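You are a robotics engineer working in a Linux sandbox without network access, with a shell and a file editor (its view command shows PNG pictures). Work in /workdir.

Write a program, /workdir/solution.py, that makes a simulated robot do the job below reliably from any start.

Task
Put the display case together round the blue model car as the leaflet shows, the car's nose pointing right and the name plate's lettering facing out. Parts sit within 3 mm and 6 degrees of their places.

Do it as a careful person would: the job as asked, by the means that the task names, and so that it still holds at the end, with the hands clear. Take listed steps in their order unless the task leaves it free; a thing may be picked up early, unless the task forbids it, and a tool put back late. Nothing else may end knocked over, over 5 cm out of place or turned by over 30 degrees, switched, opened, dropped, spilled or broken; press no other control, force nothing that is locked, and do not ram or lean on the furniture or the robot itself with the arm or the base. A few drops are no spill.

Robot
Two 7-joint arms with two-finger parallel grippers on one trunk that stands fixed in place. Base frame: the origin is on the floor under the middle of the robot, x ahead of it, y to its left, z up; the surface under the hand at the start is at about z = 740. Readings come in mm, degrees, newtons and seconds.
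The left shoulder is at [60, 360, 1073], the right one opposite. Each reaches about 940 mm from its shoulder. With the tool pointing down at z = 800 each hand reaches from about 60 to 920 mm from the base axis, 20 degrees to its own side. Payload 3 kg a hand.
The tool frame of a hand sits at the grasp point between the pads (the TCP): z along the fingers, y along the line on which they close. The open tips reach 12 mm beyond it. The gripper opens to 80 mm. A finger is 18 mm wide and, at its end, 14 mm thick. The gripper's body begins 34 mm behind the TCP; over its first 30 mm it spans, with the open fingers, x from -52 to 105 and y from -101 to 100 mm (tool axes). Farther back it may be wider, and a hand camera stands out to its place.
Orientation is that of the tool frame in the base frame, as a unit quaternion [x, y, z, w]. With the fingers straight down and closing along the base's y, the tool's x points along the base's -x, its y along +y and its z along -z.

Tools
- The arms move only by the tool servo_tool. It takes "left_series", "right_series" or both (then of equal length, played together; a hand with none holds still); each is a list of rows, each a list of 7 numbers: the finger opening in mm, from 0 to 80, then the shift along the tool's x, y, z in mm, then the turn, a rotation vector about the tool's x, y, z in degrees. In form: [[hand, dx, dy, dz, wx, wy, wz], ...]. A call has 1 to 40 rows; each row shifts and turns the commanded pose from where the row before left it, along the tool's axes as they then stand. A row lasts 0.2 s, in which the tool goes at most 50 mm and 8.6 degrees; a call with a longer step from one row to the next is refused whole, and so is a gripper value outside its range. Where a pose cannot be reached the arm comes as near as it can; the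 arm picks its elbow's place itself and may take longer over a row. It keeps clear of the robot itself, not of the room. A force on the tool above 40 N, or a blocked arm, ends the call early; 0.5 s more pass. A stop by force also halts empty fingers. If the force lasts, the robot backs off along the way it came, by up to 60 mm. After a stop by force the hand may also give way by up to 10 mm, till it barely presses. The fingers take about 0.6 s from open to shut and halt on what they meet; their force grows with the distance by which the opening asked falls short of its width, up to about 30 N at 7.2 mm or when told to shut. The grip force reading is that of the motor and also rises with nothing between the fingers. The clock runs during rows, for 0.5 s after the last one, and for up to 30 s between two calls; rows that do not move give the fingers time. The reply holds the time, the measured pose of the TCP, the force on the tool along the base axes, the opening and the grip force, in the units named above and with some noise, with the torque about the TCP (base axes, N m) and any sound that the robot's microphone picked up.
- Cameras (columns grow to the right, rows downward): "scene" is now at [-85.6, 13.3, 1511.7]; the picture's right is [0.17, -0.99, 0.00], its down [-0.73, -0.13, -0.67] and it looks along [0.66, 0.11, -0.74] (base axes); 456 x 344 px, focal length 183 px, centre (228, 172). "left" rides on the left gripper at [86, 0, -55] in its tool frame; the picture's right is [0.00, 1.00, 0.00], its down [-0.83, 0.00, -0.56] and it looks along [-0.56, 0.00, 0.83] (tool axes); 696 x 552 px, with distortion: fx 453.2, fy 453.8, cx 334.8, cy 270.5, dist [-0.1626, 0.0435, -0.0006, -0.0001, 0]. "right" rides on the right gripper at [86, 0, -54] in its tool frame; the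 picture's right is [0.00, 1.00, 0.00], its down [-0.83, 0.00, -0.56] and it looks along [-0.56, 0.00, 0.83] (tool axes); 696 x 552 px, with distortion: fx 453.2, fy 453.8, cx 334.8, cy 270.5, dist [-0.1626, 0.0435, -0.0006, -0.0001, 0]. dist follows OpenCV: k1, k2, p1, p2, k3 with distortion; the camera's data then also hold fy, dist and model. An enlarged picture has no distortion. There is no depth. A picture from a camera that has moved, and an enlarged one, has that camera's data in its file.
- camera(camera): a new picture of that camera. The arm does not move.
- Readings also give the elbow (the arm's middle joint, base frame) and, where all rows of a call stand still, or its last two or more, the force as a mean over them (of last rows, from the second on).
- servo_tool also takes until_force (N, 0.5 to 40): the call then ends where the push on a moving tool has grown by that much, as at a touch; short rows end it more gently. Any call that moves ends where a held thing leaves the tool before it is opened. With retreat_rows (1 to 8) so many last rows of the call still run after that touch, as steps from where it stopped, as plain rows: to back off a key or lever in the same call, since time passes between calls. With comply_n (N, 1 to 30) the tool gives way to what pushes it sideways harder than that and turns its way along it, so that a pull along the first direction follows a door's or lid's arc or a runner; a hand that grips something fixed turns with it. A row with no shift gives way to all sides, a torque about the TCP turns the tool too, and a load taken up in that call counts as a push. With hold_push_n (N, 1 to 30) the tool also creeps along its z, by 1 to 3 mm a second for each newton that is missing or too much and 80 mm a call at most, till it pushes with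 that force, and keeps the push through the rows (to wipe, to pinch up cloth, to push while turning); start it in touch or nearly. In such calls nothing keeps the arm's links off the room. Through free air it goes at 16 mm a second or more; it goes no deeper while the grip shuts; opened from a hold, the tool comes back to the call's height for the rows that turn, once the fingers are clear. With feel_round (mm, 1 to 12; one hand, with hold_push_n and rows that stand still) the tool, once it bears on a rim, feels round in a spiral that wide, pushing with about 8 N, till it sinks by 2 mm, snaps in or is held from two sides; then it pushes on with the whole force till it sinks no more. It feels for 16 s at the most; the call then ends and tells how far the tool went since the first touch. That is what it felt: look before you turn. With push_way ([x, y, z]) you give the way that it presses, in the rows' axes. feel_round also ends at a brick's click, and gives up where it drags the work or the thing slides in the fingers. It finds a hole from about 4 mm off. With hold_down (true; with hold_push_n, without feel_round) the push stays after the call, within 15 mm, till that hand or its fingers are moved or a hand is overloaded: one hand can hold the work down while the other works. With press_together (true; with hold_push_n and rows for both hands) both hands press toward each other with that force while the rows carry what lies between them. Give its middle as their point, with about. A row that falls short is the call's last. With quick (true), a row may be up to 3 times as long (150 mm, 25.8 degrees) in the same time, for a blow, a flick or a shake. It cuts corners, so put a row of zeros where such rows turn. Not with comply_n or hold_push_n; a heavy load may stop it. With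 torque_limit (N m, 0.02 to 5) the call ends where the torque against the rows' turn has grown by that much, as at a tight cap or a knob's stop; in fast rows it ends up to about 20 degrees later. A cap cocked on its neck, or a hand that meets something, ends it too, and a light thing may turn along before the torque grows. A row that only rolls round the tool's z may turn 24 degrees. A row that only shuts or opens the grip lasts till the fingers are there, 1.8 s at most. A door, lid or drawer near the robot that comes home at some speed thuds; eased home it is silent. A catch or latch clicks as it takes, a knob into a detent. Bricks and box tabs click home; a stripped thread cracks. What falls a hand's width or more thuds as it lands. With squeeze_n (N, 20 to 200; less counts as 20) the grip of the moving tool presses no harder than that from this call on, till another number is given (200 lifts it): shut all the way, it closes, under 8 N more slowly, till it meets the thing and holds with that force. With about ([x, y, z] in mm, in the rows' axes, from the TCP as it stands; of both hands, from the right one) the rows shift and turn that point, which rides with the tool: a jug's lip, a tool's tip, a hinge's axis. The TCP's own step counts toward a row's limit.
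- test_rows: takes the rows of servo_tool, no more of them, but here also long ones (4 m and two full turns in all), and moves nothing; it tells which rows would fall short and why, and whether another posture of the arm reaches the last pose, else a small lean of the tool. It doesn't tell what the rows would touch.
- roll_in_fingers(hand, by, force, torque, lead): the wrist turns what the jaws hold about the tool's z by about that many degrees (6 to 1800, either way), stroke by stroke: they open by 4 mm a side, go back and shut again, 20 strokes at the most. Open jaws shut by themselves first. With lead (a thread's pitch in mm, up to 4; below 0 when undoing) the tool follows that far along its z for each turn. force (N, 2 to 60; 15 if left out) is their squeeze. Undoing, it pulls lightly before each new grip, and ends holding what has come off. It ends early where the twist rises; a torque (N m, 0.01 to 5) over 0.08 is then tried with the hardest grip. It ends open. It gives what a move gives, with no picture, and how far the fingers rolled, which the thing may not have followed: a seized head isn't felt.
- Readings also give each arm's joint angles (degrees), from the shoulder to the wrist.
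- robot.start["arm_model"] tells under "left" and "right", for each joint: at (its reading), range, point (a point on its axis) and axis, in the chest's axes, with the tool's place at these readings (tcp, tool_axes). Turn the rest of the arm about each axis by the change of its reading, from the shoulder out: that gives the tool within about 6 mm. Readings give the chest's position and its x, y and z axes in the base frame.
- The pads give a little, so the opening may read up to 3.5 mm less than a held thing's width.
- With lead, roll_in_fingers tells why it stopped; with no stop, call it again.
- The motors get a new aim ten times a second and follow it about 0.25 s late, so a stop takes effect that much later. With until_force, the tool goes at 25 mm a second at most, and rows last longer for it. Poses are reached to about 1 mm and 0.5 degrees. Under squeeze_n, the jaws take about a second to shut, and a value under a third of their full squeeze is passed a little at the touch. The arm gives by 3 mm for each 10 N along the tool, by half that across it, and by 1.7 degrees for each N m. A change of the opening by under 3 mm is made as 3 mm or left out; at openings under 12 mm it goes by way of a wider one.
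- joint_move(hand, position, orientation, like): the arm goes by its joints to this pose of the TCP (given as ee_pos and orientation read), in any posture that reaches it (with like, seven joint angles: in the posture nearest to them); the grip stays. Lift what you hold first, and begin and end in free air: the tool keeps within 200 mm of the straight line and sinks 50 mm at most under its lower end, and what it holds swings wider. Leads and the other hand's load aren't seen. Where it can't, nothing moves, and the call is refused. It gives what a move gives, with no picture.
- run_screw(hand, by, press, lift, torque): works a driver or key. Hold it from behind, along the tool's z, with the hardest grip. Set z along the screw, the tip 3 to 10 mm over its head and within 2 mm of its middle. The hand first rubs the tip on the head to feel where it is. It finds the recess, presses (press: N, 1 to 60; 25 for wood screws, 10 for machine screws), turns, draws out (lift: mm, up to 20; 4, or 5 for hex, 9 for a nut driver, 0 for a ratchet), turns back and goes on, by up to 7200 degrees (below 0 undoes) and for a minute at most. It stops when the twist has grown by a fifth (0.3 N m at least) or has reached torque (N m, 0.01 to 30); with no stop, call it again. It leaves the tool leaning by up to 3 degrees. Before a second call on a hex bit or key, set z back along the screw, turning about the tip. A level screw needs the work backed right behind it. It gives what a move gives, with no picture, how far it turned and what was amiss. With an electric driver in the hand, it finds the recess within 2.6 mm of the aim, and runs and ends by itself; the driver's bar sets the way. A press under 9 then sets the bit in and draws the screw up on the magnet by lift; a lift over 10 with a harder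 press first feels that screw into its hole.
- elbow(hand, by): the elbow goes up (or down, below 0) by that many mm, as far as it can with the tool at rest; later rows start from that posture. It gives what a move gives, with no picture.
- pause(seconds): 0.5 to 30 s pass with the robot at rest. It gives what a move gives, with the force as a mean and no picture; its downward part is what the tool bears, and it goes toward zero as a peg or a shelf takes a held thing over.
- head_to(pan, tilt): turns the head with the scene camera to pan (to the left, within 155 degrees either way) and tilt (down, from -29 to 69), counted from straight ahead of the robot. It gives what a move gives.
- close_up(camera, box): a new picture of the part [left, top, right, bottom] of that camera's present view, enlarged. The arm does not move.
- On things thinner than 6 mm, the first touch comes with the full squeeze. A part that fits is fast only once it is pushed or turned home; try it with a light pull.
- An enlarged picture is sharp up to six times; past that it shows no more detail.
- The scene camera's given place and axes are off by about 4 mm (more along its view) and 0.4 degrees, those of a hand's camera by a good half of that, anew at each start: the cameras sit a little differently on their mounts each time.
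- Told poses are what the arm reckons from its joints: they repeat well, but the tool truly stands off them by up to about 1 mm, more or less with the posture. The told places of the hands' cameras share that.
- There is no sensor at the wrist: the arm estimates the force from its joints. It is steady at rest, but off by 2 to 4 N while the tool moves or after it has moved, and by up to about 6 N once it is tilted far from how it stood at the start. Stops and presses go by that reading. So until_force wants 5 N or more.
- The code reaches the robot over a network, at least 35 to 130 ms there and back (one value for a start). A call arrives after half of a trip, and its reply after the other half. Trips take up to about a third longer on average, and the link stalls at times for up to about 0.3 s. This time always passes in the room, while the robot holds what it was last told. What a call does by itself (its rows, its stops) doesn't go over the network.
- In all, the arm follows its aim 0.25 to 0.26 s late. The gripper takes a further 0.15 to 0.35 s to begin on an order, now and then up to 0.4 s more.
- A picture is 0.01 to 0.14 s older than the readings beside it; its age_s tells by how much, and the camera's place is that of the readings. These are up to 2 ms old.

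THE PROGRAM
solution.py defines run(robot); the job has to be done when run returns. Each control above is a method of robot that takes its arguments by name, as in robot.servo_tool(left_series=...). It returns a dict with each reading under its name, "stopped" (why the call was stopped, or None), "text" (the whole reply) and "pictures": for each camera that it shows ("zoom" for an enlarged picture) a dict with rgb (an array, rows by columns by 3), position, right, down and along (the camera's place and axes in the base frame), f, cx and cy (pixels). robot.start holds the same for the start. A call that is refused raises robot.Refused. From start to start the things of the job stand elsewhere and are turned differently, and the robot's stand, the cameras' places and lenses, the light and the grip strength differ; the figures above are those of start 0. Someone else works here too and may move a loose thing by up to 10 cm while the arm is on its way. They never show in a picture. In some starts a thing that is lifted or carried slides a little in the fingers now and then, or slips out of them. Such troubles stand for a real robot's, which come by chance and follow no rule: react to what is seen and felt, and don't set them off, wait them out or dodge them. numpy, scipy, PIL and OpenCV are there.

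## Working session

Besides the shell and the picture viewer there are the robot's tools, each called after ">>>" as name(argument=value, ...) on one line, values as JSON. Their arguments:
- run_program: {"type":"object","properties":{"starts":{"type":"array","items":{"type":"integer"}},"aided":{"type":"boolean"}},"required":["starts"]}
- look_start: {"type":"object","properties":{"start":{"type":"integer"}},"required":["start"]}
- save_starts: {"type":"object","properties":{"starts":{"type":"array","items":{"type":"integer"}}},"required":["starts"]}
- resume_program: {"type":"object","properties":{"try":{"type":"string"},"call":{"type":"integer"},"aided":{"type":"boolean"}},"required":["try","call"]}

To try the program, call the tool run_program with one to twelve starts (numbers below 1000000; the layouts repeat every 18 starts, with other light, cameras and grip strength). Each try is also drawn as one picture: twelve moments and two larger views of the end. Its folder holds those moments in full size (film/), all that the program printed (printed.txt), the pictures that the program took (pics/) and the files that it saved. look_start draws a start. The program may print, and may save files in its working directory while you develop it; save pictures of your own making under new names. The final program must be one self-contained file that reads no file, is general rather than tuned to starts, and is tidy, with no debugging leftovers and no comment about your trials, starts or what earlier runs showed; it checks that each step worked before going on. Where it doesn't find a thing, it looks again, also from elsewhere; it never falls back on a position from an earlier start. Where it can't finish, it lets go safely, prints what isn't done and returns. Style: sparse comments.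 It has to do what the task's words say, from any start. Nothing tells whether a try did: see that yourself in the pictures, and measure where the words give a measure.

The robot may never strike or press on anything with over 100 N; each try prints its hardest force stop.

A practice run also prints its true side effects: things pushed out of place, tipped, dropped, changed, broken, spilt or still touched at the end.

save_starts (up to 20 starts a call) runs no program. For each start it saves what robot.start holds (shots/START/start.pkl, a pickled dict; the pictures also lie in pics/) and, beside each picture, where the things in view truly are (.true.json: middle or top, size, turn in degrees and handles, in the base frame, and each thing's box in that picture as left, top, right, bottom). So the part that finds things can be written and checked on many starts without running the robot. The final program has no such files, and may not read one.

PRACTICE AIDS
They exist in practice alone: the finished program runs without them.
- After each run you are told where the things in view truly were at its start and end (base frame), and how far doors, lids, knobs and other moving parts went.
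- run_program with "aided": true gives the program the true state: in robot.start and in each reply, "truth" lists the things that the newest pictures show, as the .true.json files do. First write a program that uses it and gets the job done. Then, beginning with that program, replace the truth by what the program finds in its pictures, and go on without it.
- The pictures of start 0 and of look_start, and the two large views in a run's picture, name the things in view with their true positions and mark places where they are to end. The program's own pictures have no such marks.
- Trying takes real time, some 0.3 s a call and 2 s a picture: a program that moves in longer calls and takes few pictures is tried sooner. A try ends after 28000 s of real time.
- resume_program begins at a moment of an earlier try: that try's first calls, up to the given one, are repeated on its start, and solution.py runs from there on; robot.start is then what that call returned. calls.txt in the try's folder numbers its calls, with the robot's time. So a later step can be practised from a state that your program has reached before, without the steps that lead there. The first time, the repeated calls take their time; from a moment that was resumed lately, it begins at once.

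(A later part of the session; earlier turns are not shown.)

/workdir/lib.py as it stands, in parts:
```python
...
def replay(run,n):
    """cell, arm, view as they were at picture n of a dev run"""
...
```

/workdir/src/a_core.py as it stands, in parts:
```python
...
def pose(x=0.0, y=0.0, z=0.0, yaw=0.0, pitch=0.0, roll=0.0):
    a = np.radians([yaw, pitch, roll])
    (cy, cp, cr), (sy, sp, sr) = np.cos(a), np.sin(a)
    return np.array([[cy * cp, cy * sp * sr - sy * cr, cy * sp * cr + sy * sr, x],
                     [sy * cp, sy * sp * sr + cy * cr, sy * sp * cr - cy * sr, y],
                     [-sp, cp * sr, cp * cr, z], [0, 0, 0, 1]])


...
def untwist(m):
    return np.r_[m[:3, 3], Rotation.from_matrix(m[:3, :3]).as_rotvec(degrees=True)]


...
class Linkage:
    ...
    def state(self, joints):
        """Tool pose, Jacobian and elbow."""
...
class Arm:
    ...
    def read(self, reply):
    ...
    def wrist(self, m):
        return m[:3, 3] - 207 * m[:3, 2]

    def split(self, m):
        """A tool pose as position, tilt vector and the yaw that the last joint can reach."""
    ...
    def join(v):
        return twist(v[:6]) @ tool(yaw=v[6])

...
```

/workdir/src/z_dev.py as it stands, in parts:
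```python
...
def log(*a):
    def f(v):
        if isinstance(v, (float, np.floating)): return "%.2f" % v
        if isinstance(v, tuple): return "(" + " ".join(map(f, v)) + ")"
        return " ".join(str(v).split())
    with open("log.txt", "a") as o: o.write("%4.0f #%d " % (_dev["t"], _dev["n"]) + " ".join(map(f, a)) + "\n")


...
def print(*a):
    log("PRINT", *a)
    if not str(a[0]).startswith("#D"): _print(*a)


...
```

```bash
cd /workdir && cat src/c_vision.py src/d_search.py
```

```text
# ---------------------------------------------------------------- vision

FAR = 1e4


class View:
    def __init__(self, picture, mount=np.eye(4)):
        self.rgb = cv2.GaussianBlur(np.asarray(picture["rgb"], np.float32), (0, 0), 0.6)
        u, _, vt = np.linalg.svd(np.array([picture["right"], picture["down"], picture["along"]], float).T)
        self.told = np.eye(4)
        self.told[:3, :3], self.told[:3, 3] = u @ vt, picture["position"]
        self.pose = self.told @ mount
        self.size = np.array(self.rgb.shape[1::-1])
        self.focal = np.array([picture["f"], picture.get("fy") or picture["f"]], float)
        self.centre = np.array([picture["cx"], picture["cy"]], float) - 0.5
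        self.dist = np.array(picture["dist"] if picture.get("dist") is not None else np.zeros(5), float)
        self.hands, self.blockers, self.details, self.white = [], [], [], np.ones(3, np.float32)

    def project(self, local):
        """Pixels of points given in the camera's frame."""
        x, y = np.moveaxis(local[..., :2] / np.maximum(local[..., 2:], 1e-3), -1, 0)
        k1, k2, p1, p2, k3 = self.dist
        r2 = np.minimum(x * x + y * y, 2.0)
        g = 1 + r2 * (k1 + r2 * (k2 + r2 * k3))
        bent = [x * g + 2 * p1 * x * y + p2 * (r2 + 2 * x * x), y * g + p1 * (r2 + 2 * y * y) + 2 * p2 * x * y]
        return np.stack(bent, -1) * self.focal + self.centre

    def pixels(self, points):
        return self.project(apply(inv(self.pose), points))

    def rays(self, pixels):
        flat = (np.asarray(pixels, float) - self.centre) / self.focal
        flat = cv2.undistortPoints(flat.reshape(-1, 1, 2), np.eye(3), self.dist).reshape(-1, 2)
        return unit(np.c_[flat, np.ones(len(flat))]) @ self.pose[:3, :3].T

    def ground(self, pixels, z):
        rays = self.rays(pixels)
        return self.pose[:3, 3] + rays * (z - self.pose[2, 3]) / rays[:, 2:]

    def inside(self, pixels, border=4):
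        return ((pixels > border) & (pixels < self.size - 1 - border)).all(-1)

    def shows(self, points, own=None):
        """Which points are in plain sight; own is the thing that they belong to, where it is now."""
        seen = self.inside(self.pixels(points))
        others = [thing for thing in self.blockers if not own or thing.original is not own.original]
        for thing in self.hands + others + [own] * bool(own):
            if thing.pose is not None:
                boxes = thing.shape.core if thing is own else thing.shape.cover
                seen &= thing.pierced(self.pose[:3, 3], points - self.pose[:3, 3], boxes) > 1
        return seen

    def sample(self, pixels, image=None):
        image = self.rgb if image is None else image
        flat = pixels.reshape(-1, pixels.shape[-2], 2).astype(np.float32)
        values = cv2.remap(image, flat, None, cv2.INTER_LINEAR, borderMode=cv2.BORDER_REPLICATE)
        return values.reshape(pixels.shape[:-1] + image.shape[2:])

    def lattice(self, step):
        return np.stack(np.meshgrid(*(np.arange(step / 2, n, step) - 0.5 for n in self.size)), -1)

    def enlarged(self, image, how=cv2.INTER_LINEAR):
        return cv2.resize(image.astype(np.float32), tuple(self.size.tolist()), interpolation=how)

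    def depths(self, things, step=2):
        """For each pixel, how far off the nearest of the things is."""
        pixels = self.lattice(step)
        rays, depth = self.rays(pixels), np.full(pixels.size // 2, FAR)
        for thing in things:
            for boxes in thing.shape.boxes[:, None]:
                depth = np.minimum(depth, thing.pierced(self.pose[:3, 3], rays, boxes))
        return self.enlarged(depth.reshape(pixels.shape[:2]), cv2.INTER_NEAREST)

    def since(self, earlier, z):
        """A view of only what differs from an earlier one from the same place, of things at about height z."""
        earlier, view = copy.copy(earlier), copy.copy(self)
        earlier.pose = self.pose @ inv(self.told) @ earlier.told
        pixels = self.lattice(8)
        rays = self.rays(pixels)
        points = self.pose[:3, 3] + rays * (z - self.pose[2, 3]) / np.minimum(rays[:, 2:], -0.3)
        flow = self.enlarged(earlier.pixels(points).reshape(pixels.shape) - pixels)
        old, new = np.log(earlier.sample(self.lattice(1) + flow) + 12), np.log(self.rgb + 12)
        gain = np.median(new - old)
        old, new = (np.minimum(image, np.log(255) + min(gain, 0)).astype(np.float32) for image in (old + gain, new))
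        low, high = cv2.erode(old, None), cv2.dilate(old, None)
        view.ratio, view.leeway = new - np.clip(new, low, high), (high - low).min(2)
        view.rgb = np.clip(128 + 300 * view.ratio, 0, 255)
        return view

    def crossings(self, pixels, normals, reach, most=5):
        """Offsets and weights of the clearest edges that cross each normal within reach."""
        steps = np.arange(-reach - 2, reach + 2.1, 0.5)
        sideways = normals[:, ::-1] * (1, -1)
        strip = np.array([self.sample((pixels + k * sideways)[:, None] + steps[:, None] * normals[:, None])
                          for k in (-2, -1, 0, 1, 2)])
        line = strip.mean(0)
        slope = np.linalg.norm(line[:, 2:] - line[:, :-2], axis=2)
        skew = np.linalg.norm(strip[3:].sum(0) - strip[:2].sum(0), axis=2)[:, 1:-1] / 6
        level = np.linalg.norm(line[:, 1:-1], axis=2) + 40
        a, b, c = slope[:, :-2], slope[:, 1:-1], slope[:, 2:]
        contrast = (np.maximum(slope - 2 * skew, 0) / level)[:, 1:-1]
        weight = np.where((b > a) & (b >= c), contrast ** 2 / (contrast ** 2 + 0.03 ** 2), 0)
        offset = steps[2:-2] + 0.25 * np.clip((a - c) / np.minimum(a - 2 * b + c, -1e-6), -1, 1)
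        best = np.argsort(-weight, 1)[:, :most]
        return np.take_along_axis(offset, best, 1), np.take_along_axis(weight, best, 1)


class Fit:
    """Moves model edges onto picture edges.

    sights are (view, thing) pairs. vary(x) gives for each the pose of the thing in the camera's
    frame; x starts from zero and is expected within about sigma.
    """

    def __init__(self, sights, vary, sigma, starts=40):
        self.sights, self.vary, self.sigma = sights, vary, np.asarray(sigma, float)
        self.u = np.zeros(len(self.sigma))
        self.match, self.least, self.count, self.spread, self.matches = 0.0, 0.0, 0, self.sigma, np.zeros(len(sights))
        for n in (starts, 1, 1):
            self.step(n)
        self.x = self.u * self.sigma

    def step(self, starts):
        nudges = np.vstack([np.zeros(len(self.u)), np.eye(len(self.u)) * 0.01])
        poses = [self.vary((self.u + d) * self.sigma) for d in nudges]
        slopes, offsets, weights, owners = [], [], [], []
        for i, (view, thing) in enumerate(self.sights):
            placed = thing.at(view.pose @ poses[0][i])
            edges = thing.shape.edges
            edges = edges[view.shows(apply(placed.pose, edges[:, :3]), placed)]
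            if len(edges) < 3:
                continue
            uv = np.array([view.project(apply(p[i], edges[:, :3])) for p in poses])
            normals = unit(view.project(apply(poses[0][i], edges[:, :3] + edges[:, 3:])) - uv[0])[:, ::-1] * (1, -1)
            slope = ((uv[1:] - uv[0]) * normals).sum(2).T / 0.01
            blur = np.hypot(1, thing.shape.rough * view.focal[0] / apply(poses[0][i], edges[:, :3])[:, 2:])
            reach = np.clip(2.5 * np.median(np.linalg.norm(slope, axis=1)), 5, 40) if starts > 1 else 3 * np.median(blur) + 1
            offset, weight = view.crossings(uv[0], normals, round(reach), 8 if starts > 1 else 3)
            slopes.append(slope / blur), offsets.append(offset / blur), weights.append(weight)
            owners += [i] * len(slope)
        if not slopes:
            return
        slope, offset, weight = map(np.vstack, (slopes, offsets, weights))
        rng = np.random.default_rng(0)
        d = np.vstack([np.zeros(len(self.u)), 1.2 * rng.standard_normal((40 * starts - 40, len(self.u)))])
        coarse = np.clip(0.25 * np.median(np.linalg.norm(slope, axis=1)), 1.5, 4) if starts > 1 else 1.0
        if starts > 1:
            some = rng.permutation(len(slope))[:120]
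            miss = offset[some] - (d @ slope[some].T)[..., None]
            score = (weight[some] / (1 + (miss / coarse) ** 2)).max(2).mean(1) - 0.004 * (d ** 2).sum(1)
            d = d[np.r_[0, np.argsort(-score)[:starts]]]
        for width in np.geomspace(coarse, 0.8, 10 if starts > 1 else 5):
            miss = offset - (d @ slope.T)[..., None]
            near = weight * np.exp(-0.5 * (miss / width) ** 2)
            share = near / (near.sum(2, keepdims=True) + 0.2) / (2 * width) ** 2
            normal = (share.sum(2)[:, None] * slope.T) @ slope + np.eye(len(self.u))
            pull = (share * miss).sum(2) @ slope - self.u - d
            d = d + np.linalg.solve(normal, pull[..., None])[..., 0]
        match = near.max(2).mean(1)
        best = np.argmax(match - 0.004 * ((self.u + d) ** 2).sum(1))
        self.u, self.match, self.count = self.u + d[best], match[best], len(slope)
        counts = np.bincount(owners, minlength=len(self.sights))
        self.matches = np.bincount(owners, near[best].max(1), len(self.sights)) / np.maximum(counts, 1)
        self.least = self.matches[counts > 12].min(initial=self.match)
        self.spread = np.sqrt(np.diag(np.linalg.inv(normal[best]))) * self.sigma


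def locate(thing, views, sigma, pivot=None, starts=20, slack=1.2):
    """The thing's pose refined in the views.

    sigma holds shifts and turns in the pivot's frame; earlier views may be off from the last by slack.
    """
    pivot = thing.pose if pivot is None else pivot
    rest = inv(pivot) @ thing.pose
    before = [inv(view.pose) @ pivot for view in views]

    def vary(x):
        place = twist(x) @ rest
        return [shifted(m @ place, off) for m, off in zip(before, np.r_[x[6:], 0, 0, 0].reshape(-1, 3))]

    fit = Fit([(view, thing) for view in views], vary, np.r_[sigma, [slack] * (3 * len(views) - 3)], starts)
    fit.pose = pivot @ twist(fit.x) @ rest
    return fit


# ---------------------------------------------------------------- search


def find_board(view):
    """Kit frame and score from the green board with the plinth on it, seen from afar."""
    red, green, blue = np.moveaxis(view.rgb + 10, 2, 0)
    tint = np.clip((np.log(green / np.sqrt(red * blue)) - 0.15) / 0.15, -1, 1) * (green > red)
    tint = np.where(green > red, tint, -1).astype(np.float32)
    cells = grid(np.arange(0, 1300, 5), np.arange(-1000, 1000, 5), (0,)).reshape(260, 400, 3)
    x, y = np.meshgrid(np.arange(-260, 261, 5), np.arange(-430, 431, 5), indexing="ij")
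    best = (-1.0, None)
    maps = []
    for z in (BOARD, 0):
        pixels = view.pixels(cells + (0, 0, TABLE_HEIGHT - TABLE + z))
        maps.append((view.sample(pixels, tint) * view.inside(pixels)).astype(np.float32))
    for yaw in range(-30, 31, 2):
        local = apply(pose(yaw=-yaw), np.stack([x, y, 0 * x], -1))
        out = (abs(local - BOARD_BOX[:3]) - BOARD_BOX[3:])[..., :2].max(-1)
        off = (abs(local[..., :2]) - (80, 126)).max(-1)
        board = 1.0 * ((out < 0) & (off > 25)) - 2.0 * ((out > 0) & (out < 30))
        plinth = -3.0 * (off < 0)
        score = sum(cv2.matchTemplate(m, t.astype(np.float32), cv2.TM_CCORR) for m, t in zip(maps, (board, plinth)))
        i, j = np.unravel_index(score.argmax(), score.shape)
        value = score[i, j] / (abs(board).sum() + abs(plinth).sum())
        if value > best[0]:
            best = (value, pose(5.0 * i + 260, 5.0 * j - 570, TABLE_HEIGHT - TABLE, yaw))
    return best


def find_leaflet(views, kit):
    """The line along which the leaflet stands on the table, as a pose in the kit frame, or None."""
    cells = grid(np.arange(200, 340, 2), np.arange(-250, 251, 5), (TABLE,))
    points, wood = apply(kit, cells), np.zeros(len(cells))
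    for view in views:
        red, _, blue = np.log(view.sample(view.pixels(points)[None])[0] / view.white + 8).T
        wood += view.shows(points) * (2 * ramp(red - blue, 0.15, 0.35) - 1)

    def score(line):
        behind = apply(inv(line), cells)[:, 0]
        return (wood * np.sign(-behind) * (abs(behind) < 16)).sum()

    line = max((pose(x, 0, TABLE, yaw) for x in range(220, 320, 2) for yaw in range(-16, 17)), key=score)
    return line if score(line) > 250 else None


def ramp(value, start, end):
    return np.clip((value - start) / (end - start), 0, 1).astype(np.float32)


def tints(view):
    """How much each pixel looks like each paint."""
    rgb = np.log(view.rgb / view.white + 8)
    red, blue = rgb[..., 0] - rgb[..., 1], rgb[..., 2] - rgb[..., 1]
    around = cv2.medianBlur(np.clip(rgb[..., 2] * 45, 0, 255).astype(np.uint8), 21) / 45
    return {"blue": ramp(blue - red / 2, 0.3, 0.5),
            "gold": ramp(blue, -0.5, -0.75) * ramp(red, -0.35, -0.25),
            "cyan": ramp(rgb[..., 2] - around, 0.05, 0.2) * ramp(blue, -0.14, -0.06) * ramp(red, 0.06, 0),
            "grey": ramp(red, -0.28, -0.18) * ramp(red - blue, 0.28, 0.18) * ramp(blue, 0.25, 0.15)}


class Search:
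    """Finds a thing of unknown pose by its edges and paint in one view."""

    def __init__(self, view, shape):
        self.view, self.shape, self.rng = view, shape, np.random.default_rng(0)
        image = np.log(view.rgb + 30)
        dx, dy = (cv2.Sobel(image, cv2.CV_32F, *d, ksize=3) for d in ((1, 0), (0, 1)))
        self.edges = cv2.Canny(*((1000 * d).astype(np.int16) for d in (dx, dy)), 130, 300, L2gradient=True) > 0
        twice = [cv2.GaussianBlur(v.sum(2), (0, 0), 1.2) for v in (2 * dx * dy, dx * dx - dy * dy)]
        self.angle = np.arctan2(*twice) / 2 + np.pi / 2
        self.distance = np.array([cv2.distanceTransform(
            (~self.edges | (abs(np.sin(self.angle - k * np.pi / 12)) > 0.24)).astype(np.uint8), cv2.DIST_L2, 3)
            for k in range(12)])
        self.tints = tints(view)
        self.open = view.depths(view.hands, 8) == FAR

    def lookup(self, poses, points):
        pixels = self.view.project(points @ poses[:, :3, :3].transpose(0, 2, 1) + poses[:, None, :3, 3])
        u, v = np.moveaxis(np.clip(pixels + 0.5, 0, self.view.size - 1).astype(int), -1, 0)
        return pixels, v, u, self.view.inside(pixels) & self.open[v, u]

    def painted(self, poses):
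        """Share of the paint that shows where the poses want it."""
        shares = []
        for name, points in self.shape.paint.items():
            _, v, u, seen = self.lookup(inv(self.view.pose) @ poses, points)
            shares.append((self.tints[name][v, u] * seen).sum(1) / np.maximum(seen.sum(1), len(points) / 2))
        return np.mean(shares, 0)

    def score(self, poses, edges, blur):
        local = inv(self.view.pose) @ poses
        pixels, v, u, seen = self.lookup(local, edges[:, :3])
        run = self.lookup(local, edges[:, :3] + edges[:, 3:])[0] - pixels
        way = np.round(np.arctan2(run[..., 1], run[..., 0]) * 12 / np.pi).astype(int) % 12
        near = 1 / (1 + (self.distance[way, v, u] / blur) ** 2)
        return np.where(seen, near, 0.25).mean(1) + 0.5 * self.painted(poses)

    def seeds(self, rest, edges, floor, count):
        """Poses that lay a level edge of the resting shape along an edge in the picture."""
        name = list(self.shape.paint)[-1]
        v, u = np.nonzero(self.edges & self.open & (cv2.blur(self.tints[name], (7, 7)) > 0.12))
        level = edges[abs(edges[:, 3:] @ rest[2, :3]) < 0.3]
        if len(u) < 10:
            return np.zeros((0, 4, 4))
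        i = self.rng.integers(len(u), size=count)
        pixels, angle = np.c_[u[i], v[i]], self.angle[v[i], u[i]]
        picked = level[self.rng.integers(len(level), size=count)]
        point, way = picked[:, :3] @ rest[:3, :3].T, picked[:, 3:] @ rest[:3, :3].T
        height = point[:, 2:] - apply(rest, self.shape.corners)[:, 2].min()
        z = floor(self.view.ground(pixels, floor(self.view.pose[None, :3, 3]) + height))[:, None] + height
        at = self.view.ground(pixels, z)
        run = self.view.ground(pixels + np.c_[np.cos(angle), np.sin(angle)], z) - at
        yaw = np.arctan2(run[:, 1], run[:, 0]) - np.arctan2(way[:, 1], way[:, 0]) + np.pi * (np.arange(count) % 2)
        turn = Rotation.from_rotvec(np.outer(yaw, (0, 0, 1))).as_matrix()
        poses = np.tile(np.eye(4), (count, 1, 1))
        poses[:, :3, :3], poses[:, :3, 3] = turn @ rest[:3, :3], at - (turn @ point[..., None])[..., 0]
        return poses

    def shaken(self, poses, size):
        out, n = poses.copy(), len(poses)
        size = size * self.rng.random((n, 1))
        turn = self.rng.standard_normal((n, 3)) * size * 1.5 / self.shape.radius
        out[:, :3, :3] = Rotation.from_rotvec(turn).as_matrix() @ poses[:, :3, :3]
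        out[:, :3, 3] += size * (self.rng.standard_normal((n, 3)) * (1, 1, 0)
                                 + self.rng.standard_normal((n, 1)) * unit(poses[:, :3, 3] - self.view.pose[:3, 3]))
        return out

    def candidates(self, floor, count=12000):
        found = []
        for rest in self.shape.rests:
            points = apply(rest, self.shape.edges[:, :3])
            edges = self.shape.edges[Thing(self.shape, rest).pierced(
                points + (0, 0, 300), np.tile((0.0, 0.0, -300.0), (len(points), 1)), self.shape.core) > 1]
            edges = edges[self.rng.permutation(len(edges))[:70]]
            poses = self.seeds(rest, edges, floor, count)
            if not len(poses):
                continue
            poses = poses[np.argsort(-self.score(poses, edges[:35], 5))[:150]]
            for keep, size, blur in zip((150, 100, 60, 40, 30, 20, 20, 20), np.geomspace(10, 2, 8), np.geomspace(5, 2, 8)):
                tries = self.shaken(poses.repeat(1200 // len(poses), 0), size).reshape(len(poses), -1, 4, 4)
                tries[:, 0] = poses
                scores = self.score(tries.reshape(-1, 4, 4), edges, blur).reshape(len(poses), -1)
                order = np.argsort(-scores.max(1))[:keep]
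                poses, best = tries[order, scores.argmax(1)[order]], scores.max(1)[order]
            found += zip(best, poses)
        return distinct([place for _, place in sorted(found, key=lambda pair: -pair[0])], self.shape)[:6]


class Trace:
    """Finds a thing by covering what has changed in several views with its silhouette.

    Each view tells where the thing was before and which others have moved since; these are left out of account.
    """

    def __init__(self, views, solid, floor):
        self.views, self.shape, self.floor, self.rng = views, views[0].old.shape, floor, np.random.default_rng(0)
        self.signs, self.depths = [], [view.depths(solid) for view in views]
        for view in views:
            hue, light = np.ptp(view.ratio, axis=2), abs(view.ratio).max(2)
            new = np.maximum(ramp(hue - 0.3 * light, 0.015, 0.05), ramp(view.ratio.max(2), 0.3, 0.5))
            same = ramp(light, 0.05, 0.02) * ramp(view.leeway, 0.16, 0.06)
            was, masked = (cv2.blur(1.0 * (view.depths(things) < FAR), (5, 5)) for things in ([view.old], view.moved + view.hands))
            self.signs.append(np.where(was > 0.99, same - 0.1 * new, (new - same) * (was < 0.01)) * (masked < 0.01))
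        self.guesses = self.candidates(views[0].old.pose)

    def score(self, poses, count, blur):
        """The area in the pictures that speaks for each pose less that which speaks against it, and all its area."""
        faces = self.shape.skin(count)
        points = faces[:, :3] @ poses[:, :3, :3].transpose(0, 2, 1) + poses[:, None, :3, 3]
        normals = faces[:, 3:] @ poses[:, :3, :3].transpose(0, 2, 1)
        above = points[..., 2] - self.floor(points.reshape(-1, 3)).reshape(points.shape[:2])
        unlikely = np.maximum(-above - 2, 0).mean(1) / 2 + np.maximum(above.min(1) - 30, 0) / 200
        total, whole = -unlikely * abs(faces[:, 3:]).sum(), 0
        for view, signs, depth in zip(self.views, self.signs, self.depths):
            rays, pixels = points - view.pose[:3, 3], view.pixels(points)
            area = np.maximum(-(normals * rays).sum(2), 0) * view.focal.prod() / np.maximum(rays @ view.pose[:3, 2], 50) ** 3
            area *= view.inside(pixels) & (np.linalg.norm(rays, axis=2) < view.sample(pixels, depth) + 6)
            total += (area * view.sample(pixels, cv2.GaussianBlur(signs, (0, 0), blur))).sum(1)
            whole += area.sum(1)
        return total, whole

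    def support(self, place):
        """From 1 where the pictures bear the place out to -1 where they rule it out."""
        total, whole = self.score(place[None], 80, 1.5)
        return max(total[0] / (whole[0] + 300), -1)

    def seeds(self, view, signs, count):
        """Poses that put a point of the shape, resting or tilted, on a changed pixel."""
        v, u = np.nonzero(cv2.blur(signs, (5, 5)) > 0.5)
        if not len(u):
            return []
        heights = self.floor(view.pose[None, :3, 3]) - 10 + 90 * self.rng.random((count, 1)) ** 2
        points = view.ground(np.c_[u, v][self.rng.integers(len(u), size=count)], heights)
        turns = (Rotation.from_rotvec(self.rng.random((count, 1)) * (0, 0, 2 * np.pi))
                 * Rotation.from_rotvec(self.rng.standard_normal((count, 3)) * self.rng.random((count, 1)) ** 2))
        poses = np.array(self.shape.rests)[self.rng.integers(len(self.shape.rests), size=count)]
        poses[:, :3, :3] = turns.as_matrix() @ poses[:, :3, :3]
        inner = self.rng.uniform(-0.6, 0.6, (count, 3, 1)) * self.shape.boxes[0, 3:, None]
        poses[:, :3, 3] = points - (poses[:, :3, :3] @ inner)[..., 0]
        return list(poses)

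    def shaken(self, poses, size):
        out, n, half = poses.copy(), len(poses), self.shape.boxes[0, 3:]
        steps = size * self.rng.standard_normal((n, 6)) * self.rng.random((n, 1)) * (self.rng.random((n, 6)) < 0.6)
        out[:, :3, :3] = poses[:, :3, :3] @ Rotation.from_rotvec(steps[:, 3:] / np.sqrt(half @ half - half ** 2)).as_matrix()
        out[:, :3, 3] += steps[:, :3]
        return out

    def candidates(self, old):
        poses = np.array(sum(map(self.seeds, self.views, self.signs, itertools.repeat(4000)), [old]))
        poses = poses[np.argsort(-self.score(poses, 15, 6)[0])[:200]]
        for left in np.linspace(1, 0, 24):
            tries = self.shaken(poses.repeat(1200 // len(poses), 0), 2 * 8 ** left).reshape(len(poses), -1, 4, 4)
            tries[:, 0] = poses
            scores = self.score(tries.reshape(-1, 4, 4), 25 if left > 0.5 else 80, 1.5 * 4 ** left)[0].reshape(len(poses), -1)
            order = np.argsort(-scores.max(1))[:int(12 * 16 ** left)]
            poses = tries[order, scores.argmax(1)[order]]
        return distinct(poses, self.shape)[:4]


def distinct(places, shape, limits=(10, 15)):
    kept, turns = [], LONG_PANE.turns if shape is PLATE else shape.turns
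    for place in places:
        if all(np.any(np.array(apart(place @ turn, other)) > limits) for other in kept for turn in turns):
            kept.append(place)
    return kept


def plate_evidence(views, place):
    """Above zero where the views bear out lettering on the plate's front and holes in its foot."""
    def brightness(view, normal, points):
        points, normal = apply(place, points), place[:3, :3] @ normal
        if unit(view.pose[:3, 3] - points.mean(0)) @ normal > 0.35 and view.shows(points, own).mean() > 0.9:
            return np.log(view.sample(view.pixels(points)[None])[0, :, :2].mean(1) + 15)

    own = Thing(PLATE, place)
    own.original = next((thing for thing in views[0].blockers if thing.shape is PLATE), own)
    total = 0.0
    for side in (-1, 1):
        letters, holes = [], []
        for view in views:
            face = brightness(view, (0, side, 0), grid(np.arange(-22, 22), (6.1 * side,), (-2, 0, 2)))
            if face is not None:
                letters.append(abs(np.diff(face.reshape(-1, 3).mean(1))).mean())
            face = brightness(view, (0, 0, side), grid(np.r_[-33:-18, 19:34], (-1, 0, 1), (9.1 * side,)))
            if face is not None:
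                ends = face.reshape(2, 15, 3).mean(2)
                holes.append((ends[:, [0, 1, -2, -1]].mean(1) - ends[:, 4:11].min(1)).min())
        for values, limit in ((letters, 0.07), (holes, 0.18)):
            total -= side * np.clip(max(values) / limit - 1, -1, 1) if values else 0
    return total
```

```bash
cd /workdir && cat src/z_dev.py lib.py t34.py ev.py sh.py; cat t32.py t36.py | head -90
```

```text
import pickle, time
np.set_printoptions(precision=2, suppress=True, linewidth=250)
_dev = {"n": 0, "t": 0, "truth": None}


def log(*a):
    def f(v):
        if isinstance(v, (float, np.floating)): return "%.2f" % v
        if isinstance(v, tuple): return "(" + " ".join(map(f, v)) + ")"
        return " ".join(str(v).split())
    with open("log.txt", "a") as o: o.write("%4.0f #%d " % (_dev["t"], _dev["n"]) + " ".join(map(f, a)) + "\n")


def keep(cell, arm, view):
    _dev["n"] += 1
    d = dict(_dev["pic"], arm=arm.name, mount=arm.mount, offset=arm.offset, white=arm.white, kit=cell.kit, plinth=cell.plinth.pose, truth=_dev["truth"],
             arms={a.name: (a.pose, a.width) for a in cell.arms}, held=arm.held, load=arm.load and cell.parts.index(arm.load),
             parts=[(p.pose, p.seated) for p in cell.parts])
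    d["rgb"] = cv2.imencode(".png", np.asarray(d["rgb"]))[1]
    pickle.dump(d, open("v%03d.pkl" % _dev["n"], "wb"))


def verdict(cell, part):
    key = part.name.replace("corner ", "").replace("name ", "").split()[0]
    t = min((t for t in _dev["truth"] or [] if key in t["name"]), key=lambda t: np.linalg.norm(t["centre"] - part.pose[:3, 3]), default=None)
    log("FOUND", part.name, (inv(cell.kit) @ part.pose)[:3, 3].round(), "tilt %.0f" % np.degrees(np.arccos(min(1, abs(part.pose[2, 2])))),
        *(("true", t["tilt"], "err", (part.pose[:3, 3] - t["centre"]).round(1)) if t else ()))


_call = Arm.call


def _logged(self, control, **arguments):
    r = _call(self, control, **arguments)
    _dev["t"] = r.get("time", _dev["t"])
    if control == "camera": _dev["pic"], _dev["truth"] = r["pictures"][self.name], r.get("truth")
    if control == "close_up": _dev["pic"] = r["pictures"]["zoom"]
    extra = [l[:200] for l in r["text"].split("\n") if control not in ("camera", "close_up") and not l.startswith(("left_", "right_", "time", "chest", "head", "left joints", "right joints", "stopped", "stops so far", "hardest press"))]
    if extra or r.get("stopped") and "as much as was asked" not in r.get("stopped") or control == "joint_move":
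        log("!!", control, self.name, r.get("stopped"), extra, self.pose[:3, 3], self.joints)
    if self.side < 0: _dev["elbow"] = min(_dev.get("elbow", 0), self.elbow[1])
    if self.load and control == "servo_tool": _dev["carry"] = _dev.get("carry", 0) + 1
    return r


Arm.call = _logged
_print = print


def print(*a):
    log("PRINT", *a)
    if not str(a[0]).startswith("#D"): _print(*a)


_run = run


def run(robot):
    try:
        _run(robot)
    except Exception:
        import traceback
        open("log.txt", "a").write(traceback.format_exc()[-1200:])
        _print("CRASH")
    finally:
        log("END elbow", _dev.get("elbow"), "cpu", time.process_time())
        r = robot.camera(camera="scene")
        pickle.dump(dict(r["pictures"]["scene"], truth=r.get("truth")), open("end.pkl", "wb"))
import glob,pickle,sys,time,os
for _f in sorted(glob.glob('/workdir/src/[a-y]_*.py')): exec(compile(open(_f).read(),_f,'exec'))
np.set_printoptions(precision=2,suppress=True,linewidth=200)
def ld(f): return pickle.load(open(glob.glob(f)[0],'rb'))
def truth(p,name): return [t for t in p['truth'] if name in t['name']]
def draw(view,things,sc=2,crop=None,col=(0,0,255),gain=1.4,im=None):
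    if im is None:
        im=cv2.resize((255*(np.clip(view.rgb,0,255)/255)**(1/gain)).astype(np.uint8)[...,::-1],None,fx=sc,fy=sc,interpolation=cv2.INTER_CUBIC)
    for t in things:
        e=t.shape.edges; P=apply(t.pose,e[:,:3]); s=view.shows(P,t); uv=(view.pixels(P[s])+.5)*sc-.5
        for u,v in uv: cv2.circle(im,(int(round(u*16)),int(round(v*16))),12,col,-1,cv2.LINE_AA,4)
    if crop is not None: im=im[int(crop[1]*sc):int(crop[3]*sc),int(crop[0]*sc):int(crop[2]*sc)]
    return im
def save(name,ims,cols=2,flip=True):
    h=max(i.shape[0] for i in ims); w=max(i.shape[1] for i in ims)
    ims=[np.pad(i[::-1,::-1] if flip else i,((0,h-i.shape[0]),(0,w-i.shape[1]),(0,0))) for i in ims]
    while len(ims)%cols: ims.append(np.zeros_like(ims[0]))
    cv2.imwrite(name,np.vstack([np.hstack(ims[i:i+cols]) for i in range(0,len(ims),cols)]))
def hand_of(p): return Thing(hand_shape(round(p['width'])),p['tool'])
def mount_of(p):
    v=View(p); rel=inv(v.told)@p['tool']
    f=Fit([(v,Thing(PADS,p['tool']))],lambda x:[inv(twist(x))@rel],[2,2,4,.1,.1,.15]); return twist(f.x),f
def view_of(p,m):
    v=View(p,m); v.hands=[Thing(hand_shape(round(w)),T) for T,w in p['arms'].values()] if 'arms' in p else []; return v
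def log(*a): print(*a)
class _R: pass
def replay(run,n):
    """cell, arm, view as they were at picture n of a dev run"""
    d=pickle.load(open(glob.glob(f'/workdir/runs/{run}*/v{n:03d}.pkl')[0],'rb')); d['rgb']=cv2.imdecode(d['rgb'],1)
    r=_R(); r.start=pickle.load(open('/workdir/shots/0/start.pkl','rb')); c=Builder(r,kit_parts()); c.lay_out(d['kit'])
    for p,(m,s) in zip(c.parts,d['parts']): p.pose,p.seated=m,s
    for a in c.arms:
        a.pose,a.width=d['arms'][a.name]; a.aim=a.pose; a.grip=a.width
        if a.name==d['arm']: arm=a
    arm.mount,arm.offset,arm.white,arm.held=d['mount'],d['offset'],d['white'],d['held']
    arm.load=None if d['load'] is None else c.parts[d['load']]
    if 'plinth' in d: c.plinth.pose=c.studs.pose=d['plinth']
    k=[n]
    def call(control,**kw):
        if control=='camera': k[0]=n; return {'pictures':{arm.name:d}}
        k[0]+=1; z=pickle.load(open(glob.glob(f'/workdir/runs/{run}*/v{k[0]:03d}.pkl')[0],'rb')); z['rgb']=cv2.imdecode(z['rgb'],1); return {'pictures':{'zoom':z}}
    arm.call=call
    c.d=d
    return c,arm
def keep(*a): pass
def label(im,t,flip=True):
    im=np.ascontiguousarray(im[::-1,::-1]); cv2.putText(im,t,(4,18),0,.6,(0,0,255),2); return im
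def verdict(*a): pass
from mock import *
F=pickle.load(open(os.environ.get('F','tmp/fallen.pkl'),'rb'))
def setup(n,k,place):
    c,m,true,out=build(n); c.survey()
    for i,p in enumerate(c.parts):
        p.pose=c.goal(p) if i<k else true[id(p)]; p.seated=i<k
    if k<10: c.parts[10].pose=c.kit@pose(-160,120,-23,-90)
    part=c.parts[k]; part.pose=c.kit@place
    return c,part
def top(c,part,sc=1.2):
    im=np.full((int(520*sc),int(900*sc),3),255,np.uint8)
    for t in c.things():
        if t.shape in (ROOM,): continue
        for b in t.shape.boxes:
            P=apply(inv(c.kit)@t.pose,b[:3]+b[3:]*CORNERS); uv=np.c_[450-P[:,1],280-P[:,0]]*sc
            cv2.polylines(im,[cv2.convexHull(uv.astype(np.int32))],True,(0,0,255) if t is part else (90,90,90),1)
    return im
if __name__=='__main__':
  ims=[]
  for i in map(int,sys.argv[1:]):
    n,k,place=F[i]; c,part=setup(n,k,place); res=[]
    names={id(t):getattr(t,'name',None) or s for t,s in zip(c.things(),'bench plinth studs holders room leaflet'.split()+['']*20)}
    for g in part.shape.grips:
        for turn in part.shape.turns:
            at=part.pose@turn@g.pose
            if at[2,2]>-.3: continue
            way=[at,at@pose(z=-25),at@pose(z=-55),raised(at,part.entry+30)]
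            for a in c.arms:
                st=max(a.strain(m) for m in way)
                if st>1.1: continue
                r,w=min((a.body(m,g.opening).gap(t),names[id(t)]) for m in way for t in c.things(part))
                res.append((min(r,.5)-100*max(0,st-.97),a.name,round(st,2),round(r,1),w,round(g.cost,1),g.opening,a.split(at)[3:].round()))
    print(i,n,k,untwist(place).round(),'gaps',{names[id(t)]:float(round(part.gap(t),1)) for t in c.things(part) if part.gap(t)<10},len(list(c.presses(part))))
    for r in sorted(res,key=lambda r:-r[0])[:3]: print('   ',*r[1:])
    ims.append(top(c,part,.8))
  save('tmp/m.png',ims,2,False)
import sys,glob,re
# ev.py run [width] : short digest of each start's log
for d in sorted(glob.glob(f'/workdir/runs/{sys.argv[1]}*'),key=lambda s:int(s.split('start')[1])):
    L=open(d+'/log.txt').read().split('\n'); print('==',d.split('/')[-1],[l for l in L if 'END' in l]); lost=False; last=None
    for l in L:
        nums=[float(x) for x in re.findall(r'-?\d+\.\d*',l)]
        w=l.split()
        if len(w)<3: continue
        k=w[2]; bad=k in('PRINT','nudge','nudged','meeting','touch') or (k=='!!' and 'joint_move' not in l) or (not w[1].startswith('#') and ('Error' in l or 'Refused' in l)) or 'SLID' in l
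        if 'slipped from' in l or 'pause' in l: bad=False
        if 'INJECT' in l or 'slipped from' in l: lost=True
        if k=='!!' and 'thud' in l: bad=False
        if k=='FOUND': bad=lost
        if k=='plan': bad=lost and nums[1]>1.4; l=' '.join(w[:8])
        if k=='down': bad=abs(nums[0])>2.5 or max(map(abs,nums[1:3]))>1.5
        if k=='grip': bad=max(map(abs,nums[1:4]))>1.5
        if k=='check': bad=nums[0]<.55 or 1.6<nums[-1]<20
        if k=='anchor': bad=int(w[4])>60 and (nums[0]<.37 or max(map(abs,nums[1:4]))>3.5)
        if k=='recognise': bad=not nums
        if bad and w[2:]!=last: print(' ',' '.join(l.split()).replace('PRINT ','').replace('corner ','')[:int(sys.argv[2]) if len(sys.argv)>2 else 130]); last=w[2:]
from lib import *
# sh.py run scale cols n n n ...   (overlay of the world model after anchoring; env RAW=1: none)
run,sc,cols=sys.argv[1],float(sys.argv[2]),int(sys.argv[3]); ims=[]
for n in sys.argv[4:]:
    c,arm=replay(run,int(n)); v=c.anchored(arm) if not os.environ.get('RAW') else c.look(arm)
    if arm.load: arm.load.pose=arm.pose@arm.held
    im=draw(v,[] if os.environ.get('RAW') else [c.plinth]+[p for p in c.parts if p.pose is not None],sc,gain=1.2)
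    ims.append(label(im,n))
save('/workdir/tmp/m.png',ims,cols,False)
from mock import *
import mock
def trial(n,k,place):
    t0=time.time(); c,m,true,out=build(n); c.survey()
    for i,p in enumerate(c.parts):
        p.pose=c.goal(p) if i<k else true[id(p)]; p.seated=i<k
    if k<10: c.parts[10].pose=c.kit@pose(-160,120,-23,-90)
    part=c.parts[k]; true[id(part)]=part.pose=c.kit@place
    nudge=c.nudge
    def n2(p): nudge(p); true[id(p)]=p.last; out.append('NUDGE(%.0f,%.0f)'%tuple(p.last[:2,3]-c.kit[:2,3]))
    c.nudge=n2
    try:
        if k==10:
            for p in c.parts[:10]: p.pose,p.seated=true[id(p)],False
            c.bring(part,functools.partial(c.handy,part))
            for p in c.parts[:10]: p.pose,p.seated=c.goal(p),True
        for pat,p in itertools.product((True,False),[p for p in c.parts if p.shape is part.shape]): c.bring(p,patient=pat)
    except (Trouble,Failure) as e: out.append('STOP '+str(e))
    print(n,k,np.round(place[:3,3]),'tilt %.0f'%np.degrees(np.arccos(abs(place[2,2]))),part.seated,'cpu %.0f'%(time.time()-t0),' '.join(out)[:260],*sorted(set(m.notes))[:1],flush=True)
if __name__=='__main__':
    for n,k,place in pickle.load(open('tmp/fallen.pkl','rb'))[int(sys.argv[1])::int(sys.argv[2])]: trial(n,k,place)
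from t32 import *
C=[(10,7,pose(116,98,-4,90,0,75)),(10,8,pose(141,-108,-9,80,10,90)),(12,1,pose(233,39,-21,-83,98)),(10,0,pose(200,118,-15,-21,90)),(8,10,pose(-31,211,-16,20,0,90)),(8,10,pose(-31,211,-16,20,0,-90)),
 (8,10,pose(-150,60,-23,20,0,180)),(8,1,pose(167,73,1,95,90)),(2,2,pose(205,-30,-21,90,90)),(14,6,pose(112,-10,-3,90,0,75))]
F=pickle.load(open('tmp/fallen.pkl','rb')); C+=[F[i] for i in (4,6,8,9,12)]+pickle.load(open('tmp/behind.pkl','rb'))[:3]
if __name__=='__main__':
  for i in map(int,sys.argv[1:]): print(i,end=': '); trial(*C[i])
```

```bash
cd /workdir && cat > tmp/dn.py <<'E'
import glob,re,collections
D=collections.defaultdict(list)
for d in sorted(glob.glob('/workdir/runs/0[23]*')):
    try: L=open(d+'/log.txt').read().split('\n')
    except: continue
    cur=None
    for l in L:
        w=l.split()
        if len(w)>3 and w[2]=='plan': cur=' '.join(w[3:5]).replace(' left','').replace(' right','')
        if len(w)>3 and w[2]=='down': D[cur].append(float(w[4]))
import numpy as np
for k,v in D.items(): print(k,len(v),np.percentile(v,[0,10,50,90]).round(1),np.sort(v)[-6:])
E
python3 tmp/dn.py; grep -n -B6 -A12 "did not go home" runs/035_start7*/log.txt | cut -c1-200 | head -50
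```

```text
name plate 43 [-1.5 -0.7 -0.2  0.5] [ 0.4   0.51  0.54  2.65  8.58 11.15]
corner post 127 [-1.2 -0.6 -0.2  0.4] [ 1.04  1.39  1.63 13.85 14.13 18.55]
car 33 [-1.3 -0.7 -0.1  1. ] [0.76 0.76 1.12 1.13 1.16 3.21]
long pane 46 [-7.7 -0.7 -0.  33.2] [30.97 35.46 38.96 42.73 44.43 44.81]
short pane 44 [-0.7 -0.2  0.3 66.7] [66.72 66.73 66.8  66.9  66.9  68.2 ]
lid 18 [-0.5 -0.3 -0.1  0.1] [0.04 0.04 0.07 0.1  0.11 0.11]
147- 361 #67 anchor left 434 0.69 [-0.68 -0.28 -0.8 0.04 0.02 -0.03] [0.27 0.23 0.56]
148- 361 #67 inspect car 303 [0.77 0.55] [ 0.24 -0.61 -0.2 0.15 -0.01 -0.03] [-0.52 -0.85 0.49] 
149- 364 #67 hover [1.01 0.19 0.62]
150- 365 #67 hover [0.93 0.11 0.59]
151- 366 #67 hover [0.18 0.36 0.77]
152- 368 #67 down True 3.21 [-1.04 0.48 3.21 0.31 0.01 -0.1 ] [ 0. -0.4 0.5]
153: 370 #67 PRINT the car did not go home
154- 379 #68 anchor right 0 0.00 [0. 0. 0. 0. 0. 0.] [1.8 1.8 1.5]
155- 379 #69 anchor left 434 0.71 [-0.65 -0.34 -1.14 0.08 -0.01 -0.04] [0.27 0.23 0.56]
156- 379 #69 inspect car 309 [0.78 0.57] [-0.35 -0.8 1.66 -1.73 -0.14 -0.22] [-0.24 -0.51 0.84] 
157- 382 #69 hover [0.41 0.28 0.7 ]
158- 384 #69 down True 1.12 [-0.22 0.03 1.12 0.04 -0.02 0.12] [0.7 0.5 0.1]
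159- 388 #70 anchor right 219 0.70 [ 0.04 0.81 0.8 0.17 -0.1 0.1 ] [0.09 0.31 0.15]
160- 388 #70 check 226 0.81 [-0.33 -0.8 0.14 0.03 -0.06 0.26] 0.87
161- 388 #70 plan long pane right 0.89 0.00 [490.49 -58.91 806.62 0. -0. 0. 0.13] [ 0. 0. 22. 0. 0. 0.]
162- 395 #71 anchor right 744 0.63 [ 0.53 1.6 0.37 0.19 -0.15 0.09] [0.08 0.16 0.22]
163- 400 #72 anchor right 436 0.69 [-0.95 -0.33 -0.45 0.09 -0.09 0.04] [0.18 0.1 0.31]
164- 407 #73 anchor right 433 0.64 [-1.66 2.15 -0.81 0.12 -0.02 0.12] [0.4 0.13 0.45]
165- 414 #74 anchor right 334 0.79 [-0.11 -0.43 -0.69 0.18 -0.19 0.03] [0.12 0.1 0.16]
```

```bash
cd /workdir && awk '$1>=480 && $1<=600' runs/035_start13*/log.txt | cut -c1-260 | grep -v anchor | head -50
```

```text
 486 #84 recognise long pane ([0.73 0.77 0.72 0.82] 0.00 0.68 0.06) [-165.13 -13.86 -30.07 69.18 -69.47 -69.41]
 496 #85 recognise long pane ([0.74 0.82 0.72 0.84 0.79] 0.00 0.69 0.06) [-166.22 -13.72 -29.89 69.17 -69.46 -69.44]
 496 #85 FOUND long pane [-166. -14. -30.] tilt 90 true 90 err [0.2 0.3 1. ]
 496 #85 plan long pane right 1.10 6.00 [440.77 -43.68 755.04 -0.01 -0.01 -0. 89.72] [-95. 0. 13. 90. 0. -0.]
 516 #89 pick long pane right 80 [0.77] [ 0.56 1.07 -0.6 0.29 0.01 0.07]
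 518 #90 pick long pane right 126 [0.77 0.72] [ 0.08 -0.63 -0.52 0.4 -0.01 0.02]
 520 #90 !! servo_tool right stopped in row 11 (right hand): the force on the tool passed its limit at 40 N (the readings are from after the stop); the commanded pose is now the measured one [] [441.77 -42.62 752.39] [ 24.6 30.2 11.6 134.9 -20.1 15.8 -35.3]
 520 #90 touch [-0.76 -0.21 0.39 0.07 0.13 0.35]
 523 #90 grip 67.20 [-0.87 -0.11 0.19 0.07 -0.04 0.35]
 524 #90 follow right 18 -81.75 17.00 3 [ 22.2 25.4 14.6 136.5 -17.8 19.2 -37. ]
 526 #90 !! joint_move right None [] [442.2 -43.5 783.2] [ 14.6 26.6 21.1 135.9 -26. 20.6 -31.2]
 527 #90 !! joint_move right None [] [442.5 -43.6 783.3] [ -1.9 31.4 35.8 134. -43.1 25.6 -19.5]
 533 #90 meeting right [553.11 -33.33 984.96 31.8 -36.43 0. 158.35] [486.89 33.33 958.87 -47.45 9.33 0. -38.35] [ -9.7 14.3 42.3 143.8 -1.5 -22.1 -129.4] 30.68
 538 #92 pick long pane left 51 [0.67] [ 1.37 -1.38 -0.49 -1.27 -0.87 0.38]
 540 #93 pick long pane left 118 [0.7 0.62] [ 0.29 -0.31 -0.65 0.42 -0.47 0.49]
 544 #93 grip 3.00 [ 0.35 -0.22 -0.03 0.12 0.14 0.05]
 548 #93 follow right 21 -64.05 26.59 4 [-34.3 -10.7 47.9 144.7 -80.7 -26.4 -50.9]
 550 #93 !! joint_move right None [] [ 488.1 -88.54 1056.93] [-10.5 -8.1 25.1 145.4 -80.3 -22.4 -53.7]
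 551 #93 !! joint_move right None [] [ 487.9 -87.65 1056.33] [ 6.1 -7.4 9.1 145.9 -79.1 -20.4 -56.1]
 554 #93 !! servo_tool right stopped in row 8 (right hand): the arm was blocked (forearm on something outside); the commanded pose is now the measured one ['the right forearm leant on something, up to 34 N'] [ 474.8 -134.67 1048.42] [ 72.2 -28.8 -54.4 156.1 -4
 554 #93 PRINT the right arm was stopped: stopped in row 8 (right hand): the arm was blocked (forearm on something outside); the commanded pose is now the measured one
 559 #93 !! servo_tool left None ['the right forearm leant on something, up to 17 N'] [563.4 65.6 927.6] [ 51.2 17.6 -21.4 119.4 8.8 44.3 -65.6]
 559 #93 follow right 9 48.54 79.36 2 [ 72.3 -28.8 -54.4 156.1 -49.5 8.3 -65.4]
 559 #93 follow right 5 48.54 81.14 3 [ 72.3 -28.8 -54.4 156.1 -49.5 8.3 -65.4]
 559 #93 follow right 3 48.54 82.11 3 [ 72.3 -28.8 -54.4 156.1 -49.5 8.3 -65.4]
 560 #93 !! joint_move right None ['the right forearm leant on something, up to 15 N'] [ 477.3 -133.9 1048.8] [ 66.9 -26.3 -48. 157.7 -38.5 5.6 -73.5]
 561 #93 !! joint_move right None [] [ 477.6 -133.8 1048.6] [ 59.3 -23.9 -36.9 159.5 -17.3 3.3 -89.4]
 561 #93 PRINT short right [ 477.6 -133.7 1049. 25.54 -28.96 0. 126.49] [ 466.48 -100.4 1097.51 17.32 -10. 0. 60. ] [ 59.3 -23.9 -36.9 159.5 -17.3 3.3 -89.4]
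 561 #93 follow right 17 13.02 33.35 2 [ 59.3 -23.9 -36.9 159.5 -17.3 3.3 -89.4]
 562 #93 !! joint_move right None [] [ 477.8 -133.5 1049.1] [ 53.3 -22.6 -26.5 159.9 3.6 3. -104.9]
 571 #97 inspect long pane 125 [0.88 0.77 0.76 0.68] [ 0.54 -0.87 -0.16 0.06 -0.04 -0.03] [-0.02 0.16 0.31] 
 575 #97 hover [0.83 0.27 0.92]
 575 #97 hover [0.74 0.15 0.66]
 576 #97 hover [0.54 0.45 0.66]
 582 #97 down True -1.26 [-0.27 1.12 -1.26 0.19 -0.58 -0.18] [ 0.4 -0.1 0.4]
 587 #98 check 50 0.93 [-0.28 0. -0.52 -0.03 -0.09 0.08] 0.60
 587 #98 plan short pane left 0.81 0.27 [752.59 209.75 805.91 -0.01 -8. -0. -0.05] [ 3.06 0. 21.79 0. 8. 0. ]
```

```bash
cd /workdir && cat > tmp/a.py <<'E'
from lib import *
c,arm=replay('035_start13',93)
r=c.arms[1]; L=r.links
print(c.kit[:3,3])
for q in ([6.1,-7.4,9.1,145.9,-79.1,-20.4,-56.1],[72.3,-28.8,-54.4,156.1,-49.5,8.3,-65.4],[59.3,-23.9,-36.9,159.5,-17.3,3.3,-89.4]):
    m,_,e=L.state(np.array(q)); print(m[:3,3],'elbow',e,'wrist',r.wrist(m))
print(L.points, L.zero)
E
PYTHONPATH=. python3 tmp/a.py; ls runs/035_start13*/film | head -20; grep -n "blocked" -B3 -A2 runs/035_start13*/calls.txt | cut -c1-200
```

```text
00_0s.png
01_38s.png
02_73s.png
03_108s.png
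04_151s.png
05_223s.png
06_350s.png
07_493s.png
08_650s.png
09_765s.png
10_896s.png
11_980s.pngTraceback (most recent call last):
  File "/workdir/tmp/a.py", line 1, in <module>
    from lib import *
  File "/workdir/lib.py", line 2, in <module>
    for _f in sorted(glob.glob('/workdir/src/[a-y]_*.py')): exec(compile(open(_f).read(),_f,'exec'))
                                                            ~~~~^^^^^^^^^^^^^^^^^^^^^^^^^^^^^^^^^^^^
  File "/workdir/src/a_core.py", line 10, in <module>
    import cv2
ModuleNotFoundError: No module named 'cv2'
```

```bash
cd /workdir && which -a python python3; python -c "import cv2; print(cv2.__version__)"; echo $PYTHONPATH; PYTHONPATH=.:$PYTHONPATH python tmp/a.py; grep -n " 55[0-9]\.[0-9]" runs/035_start13*/calls.txt | cut -c1-250
```

```text
/bin/python
/bin/python3
4.12.0
[607.46  64.88 771.91]
[ 491.    -86.35 1057.3 ] elbow [  98.36 -342.7  1396.91] wrist [ 374.99 -188.22 1195.19]
[ 477.45 -133.57 1049.7 ] elbow [  90.31 -485.31 1373.07] wrist [ 380.51 -219.26 1211.28]
[ 477.74 -134.1  1048.28] elbow [  67.92 -443.48 1388.66] wrist [ 380.51 -219.68 1209.75]
[[  59.9 -359.9 1073. ]
 [  59.9 -359.9 1073. ]
 [  33.3 -372.1 1387.6]
 [ 104.6 -331.3 1395.3]
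 [ 428.3 -147.3 1270.1]
 [ 428.3 -147.3 1270.1]
 [ 504.9 -104.  1163.1]] [ 24.67  -5.31   5.12 126.     0.52  59.29  29.45]
363:363 551.1 s joint_move
364:364 551.2 s test_rows
365:365 554.4 s servo_tool
366:366 554.6 s test_rows
367:367 558.6 s servo_tool
368:368 558.6 s test_rows
369:369 559.8 s joint_move
```

```bash
cd /workdir && cat > tmp/a.py <<'E'
from lib import *
F=[]
for run,n,lay in (('035_start3',67,3),('035_start13',62,13),('035_start3',62,3),('035_start13',67,13)):
    try:
        c,arm=replay(run,n)
    except Exception as e: print(e); continue
    for i in (5,6):
        p=c.parts[i]
        if p.pose is not None and .05<abs(p.pose[2,2])<.9:
            print(run,n,i,untwist(inv(c.kit)@p.pose),c.kit[:3,3]); F.append((lay,i,inv(c.kit)@p.pose))
pickle.dump(F,open('tmp/lane.pkl','wb'))
E
python tmp/a.py; grep -n "FOUND long\|no way" runs/035_start3/log.txt runs/035_start13/log.txt | cut -c1-170
```

```text
035_start13 67 5 [105.26 -54.77  -8.25  53.33 -53.15 -78.21] [607.46  64.88 771.91]
runs/035_start3/log.txt:139: 344 #67 FOUND long pane [103. -45. -6.] tilt 71 true 108 err [0.1 0.6 0.1]
runs/035_start3/log.txt:158: 405 #77 FOUND long pane [-117. -22. -22.] tilt 77 true 102 err [0.3 0. 1.1]
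runs/035_start3/log.txt:159: 405 #77 PRINT FAILURE no way to take hold of the long pane
runs/035_start3/log.txt:173: 474 #85 FOUND long pane [-156. -73. -30.] tilt 90 true 90 err [-0.2 0.5 0.8]
runs/035_start3/log.txt:186: 534 #90 FOUND long pane [-165. -97. -30.] tilt 90 true 90 err [-0.1 0.8 0.9]
runs/035_start13/log.txt:124: 306 #62 FOUND long pane [105. -55. -8.] tilt 69 true 111 err [ 0.7 0. -0.3]
runs/035_start13/log.txt:143: 364 #72 FOUND long pane [-129. 5. -23.] tilt 80 true 99 err [-0.3 0.1 0.7]
runs/035_start13/log.txt:144: 364 #72 PRINT FAILURE no way to take hold of the long pane
runs/035_start13/log.txt:160: 438 #80 FOUND long pane [-143. -3. -30.] tilt 90 true 90 err [1.2 0.1 1. ]
runs/035_start13/log.txt:171: 496 #85 FOUND long pane [-166. -14. -30.] tilt 90 true 90 err [0.2 0.3 1. ]
```

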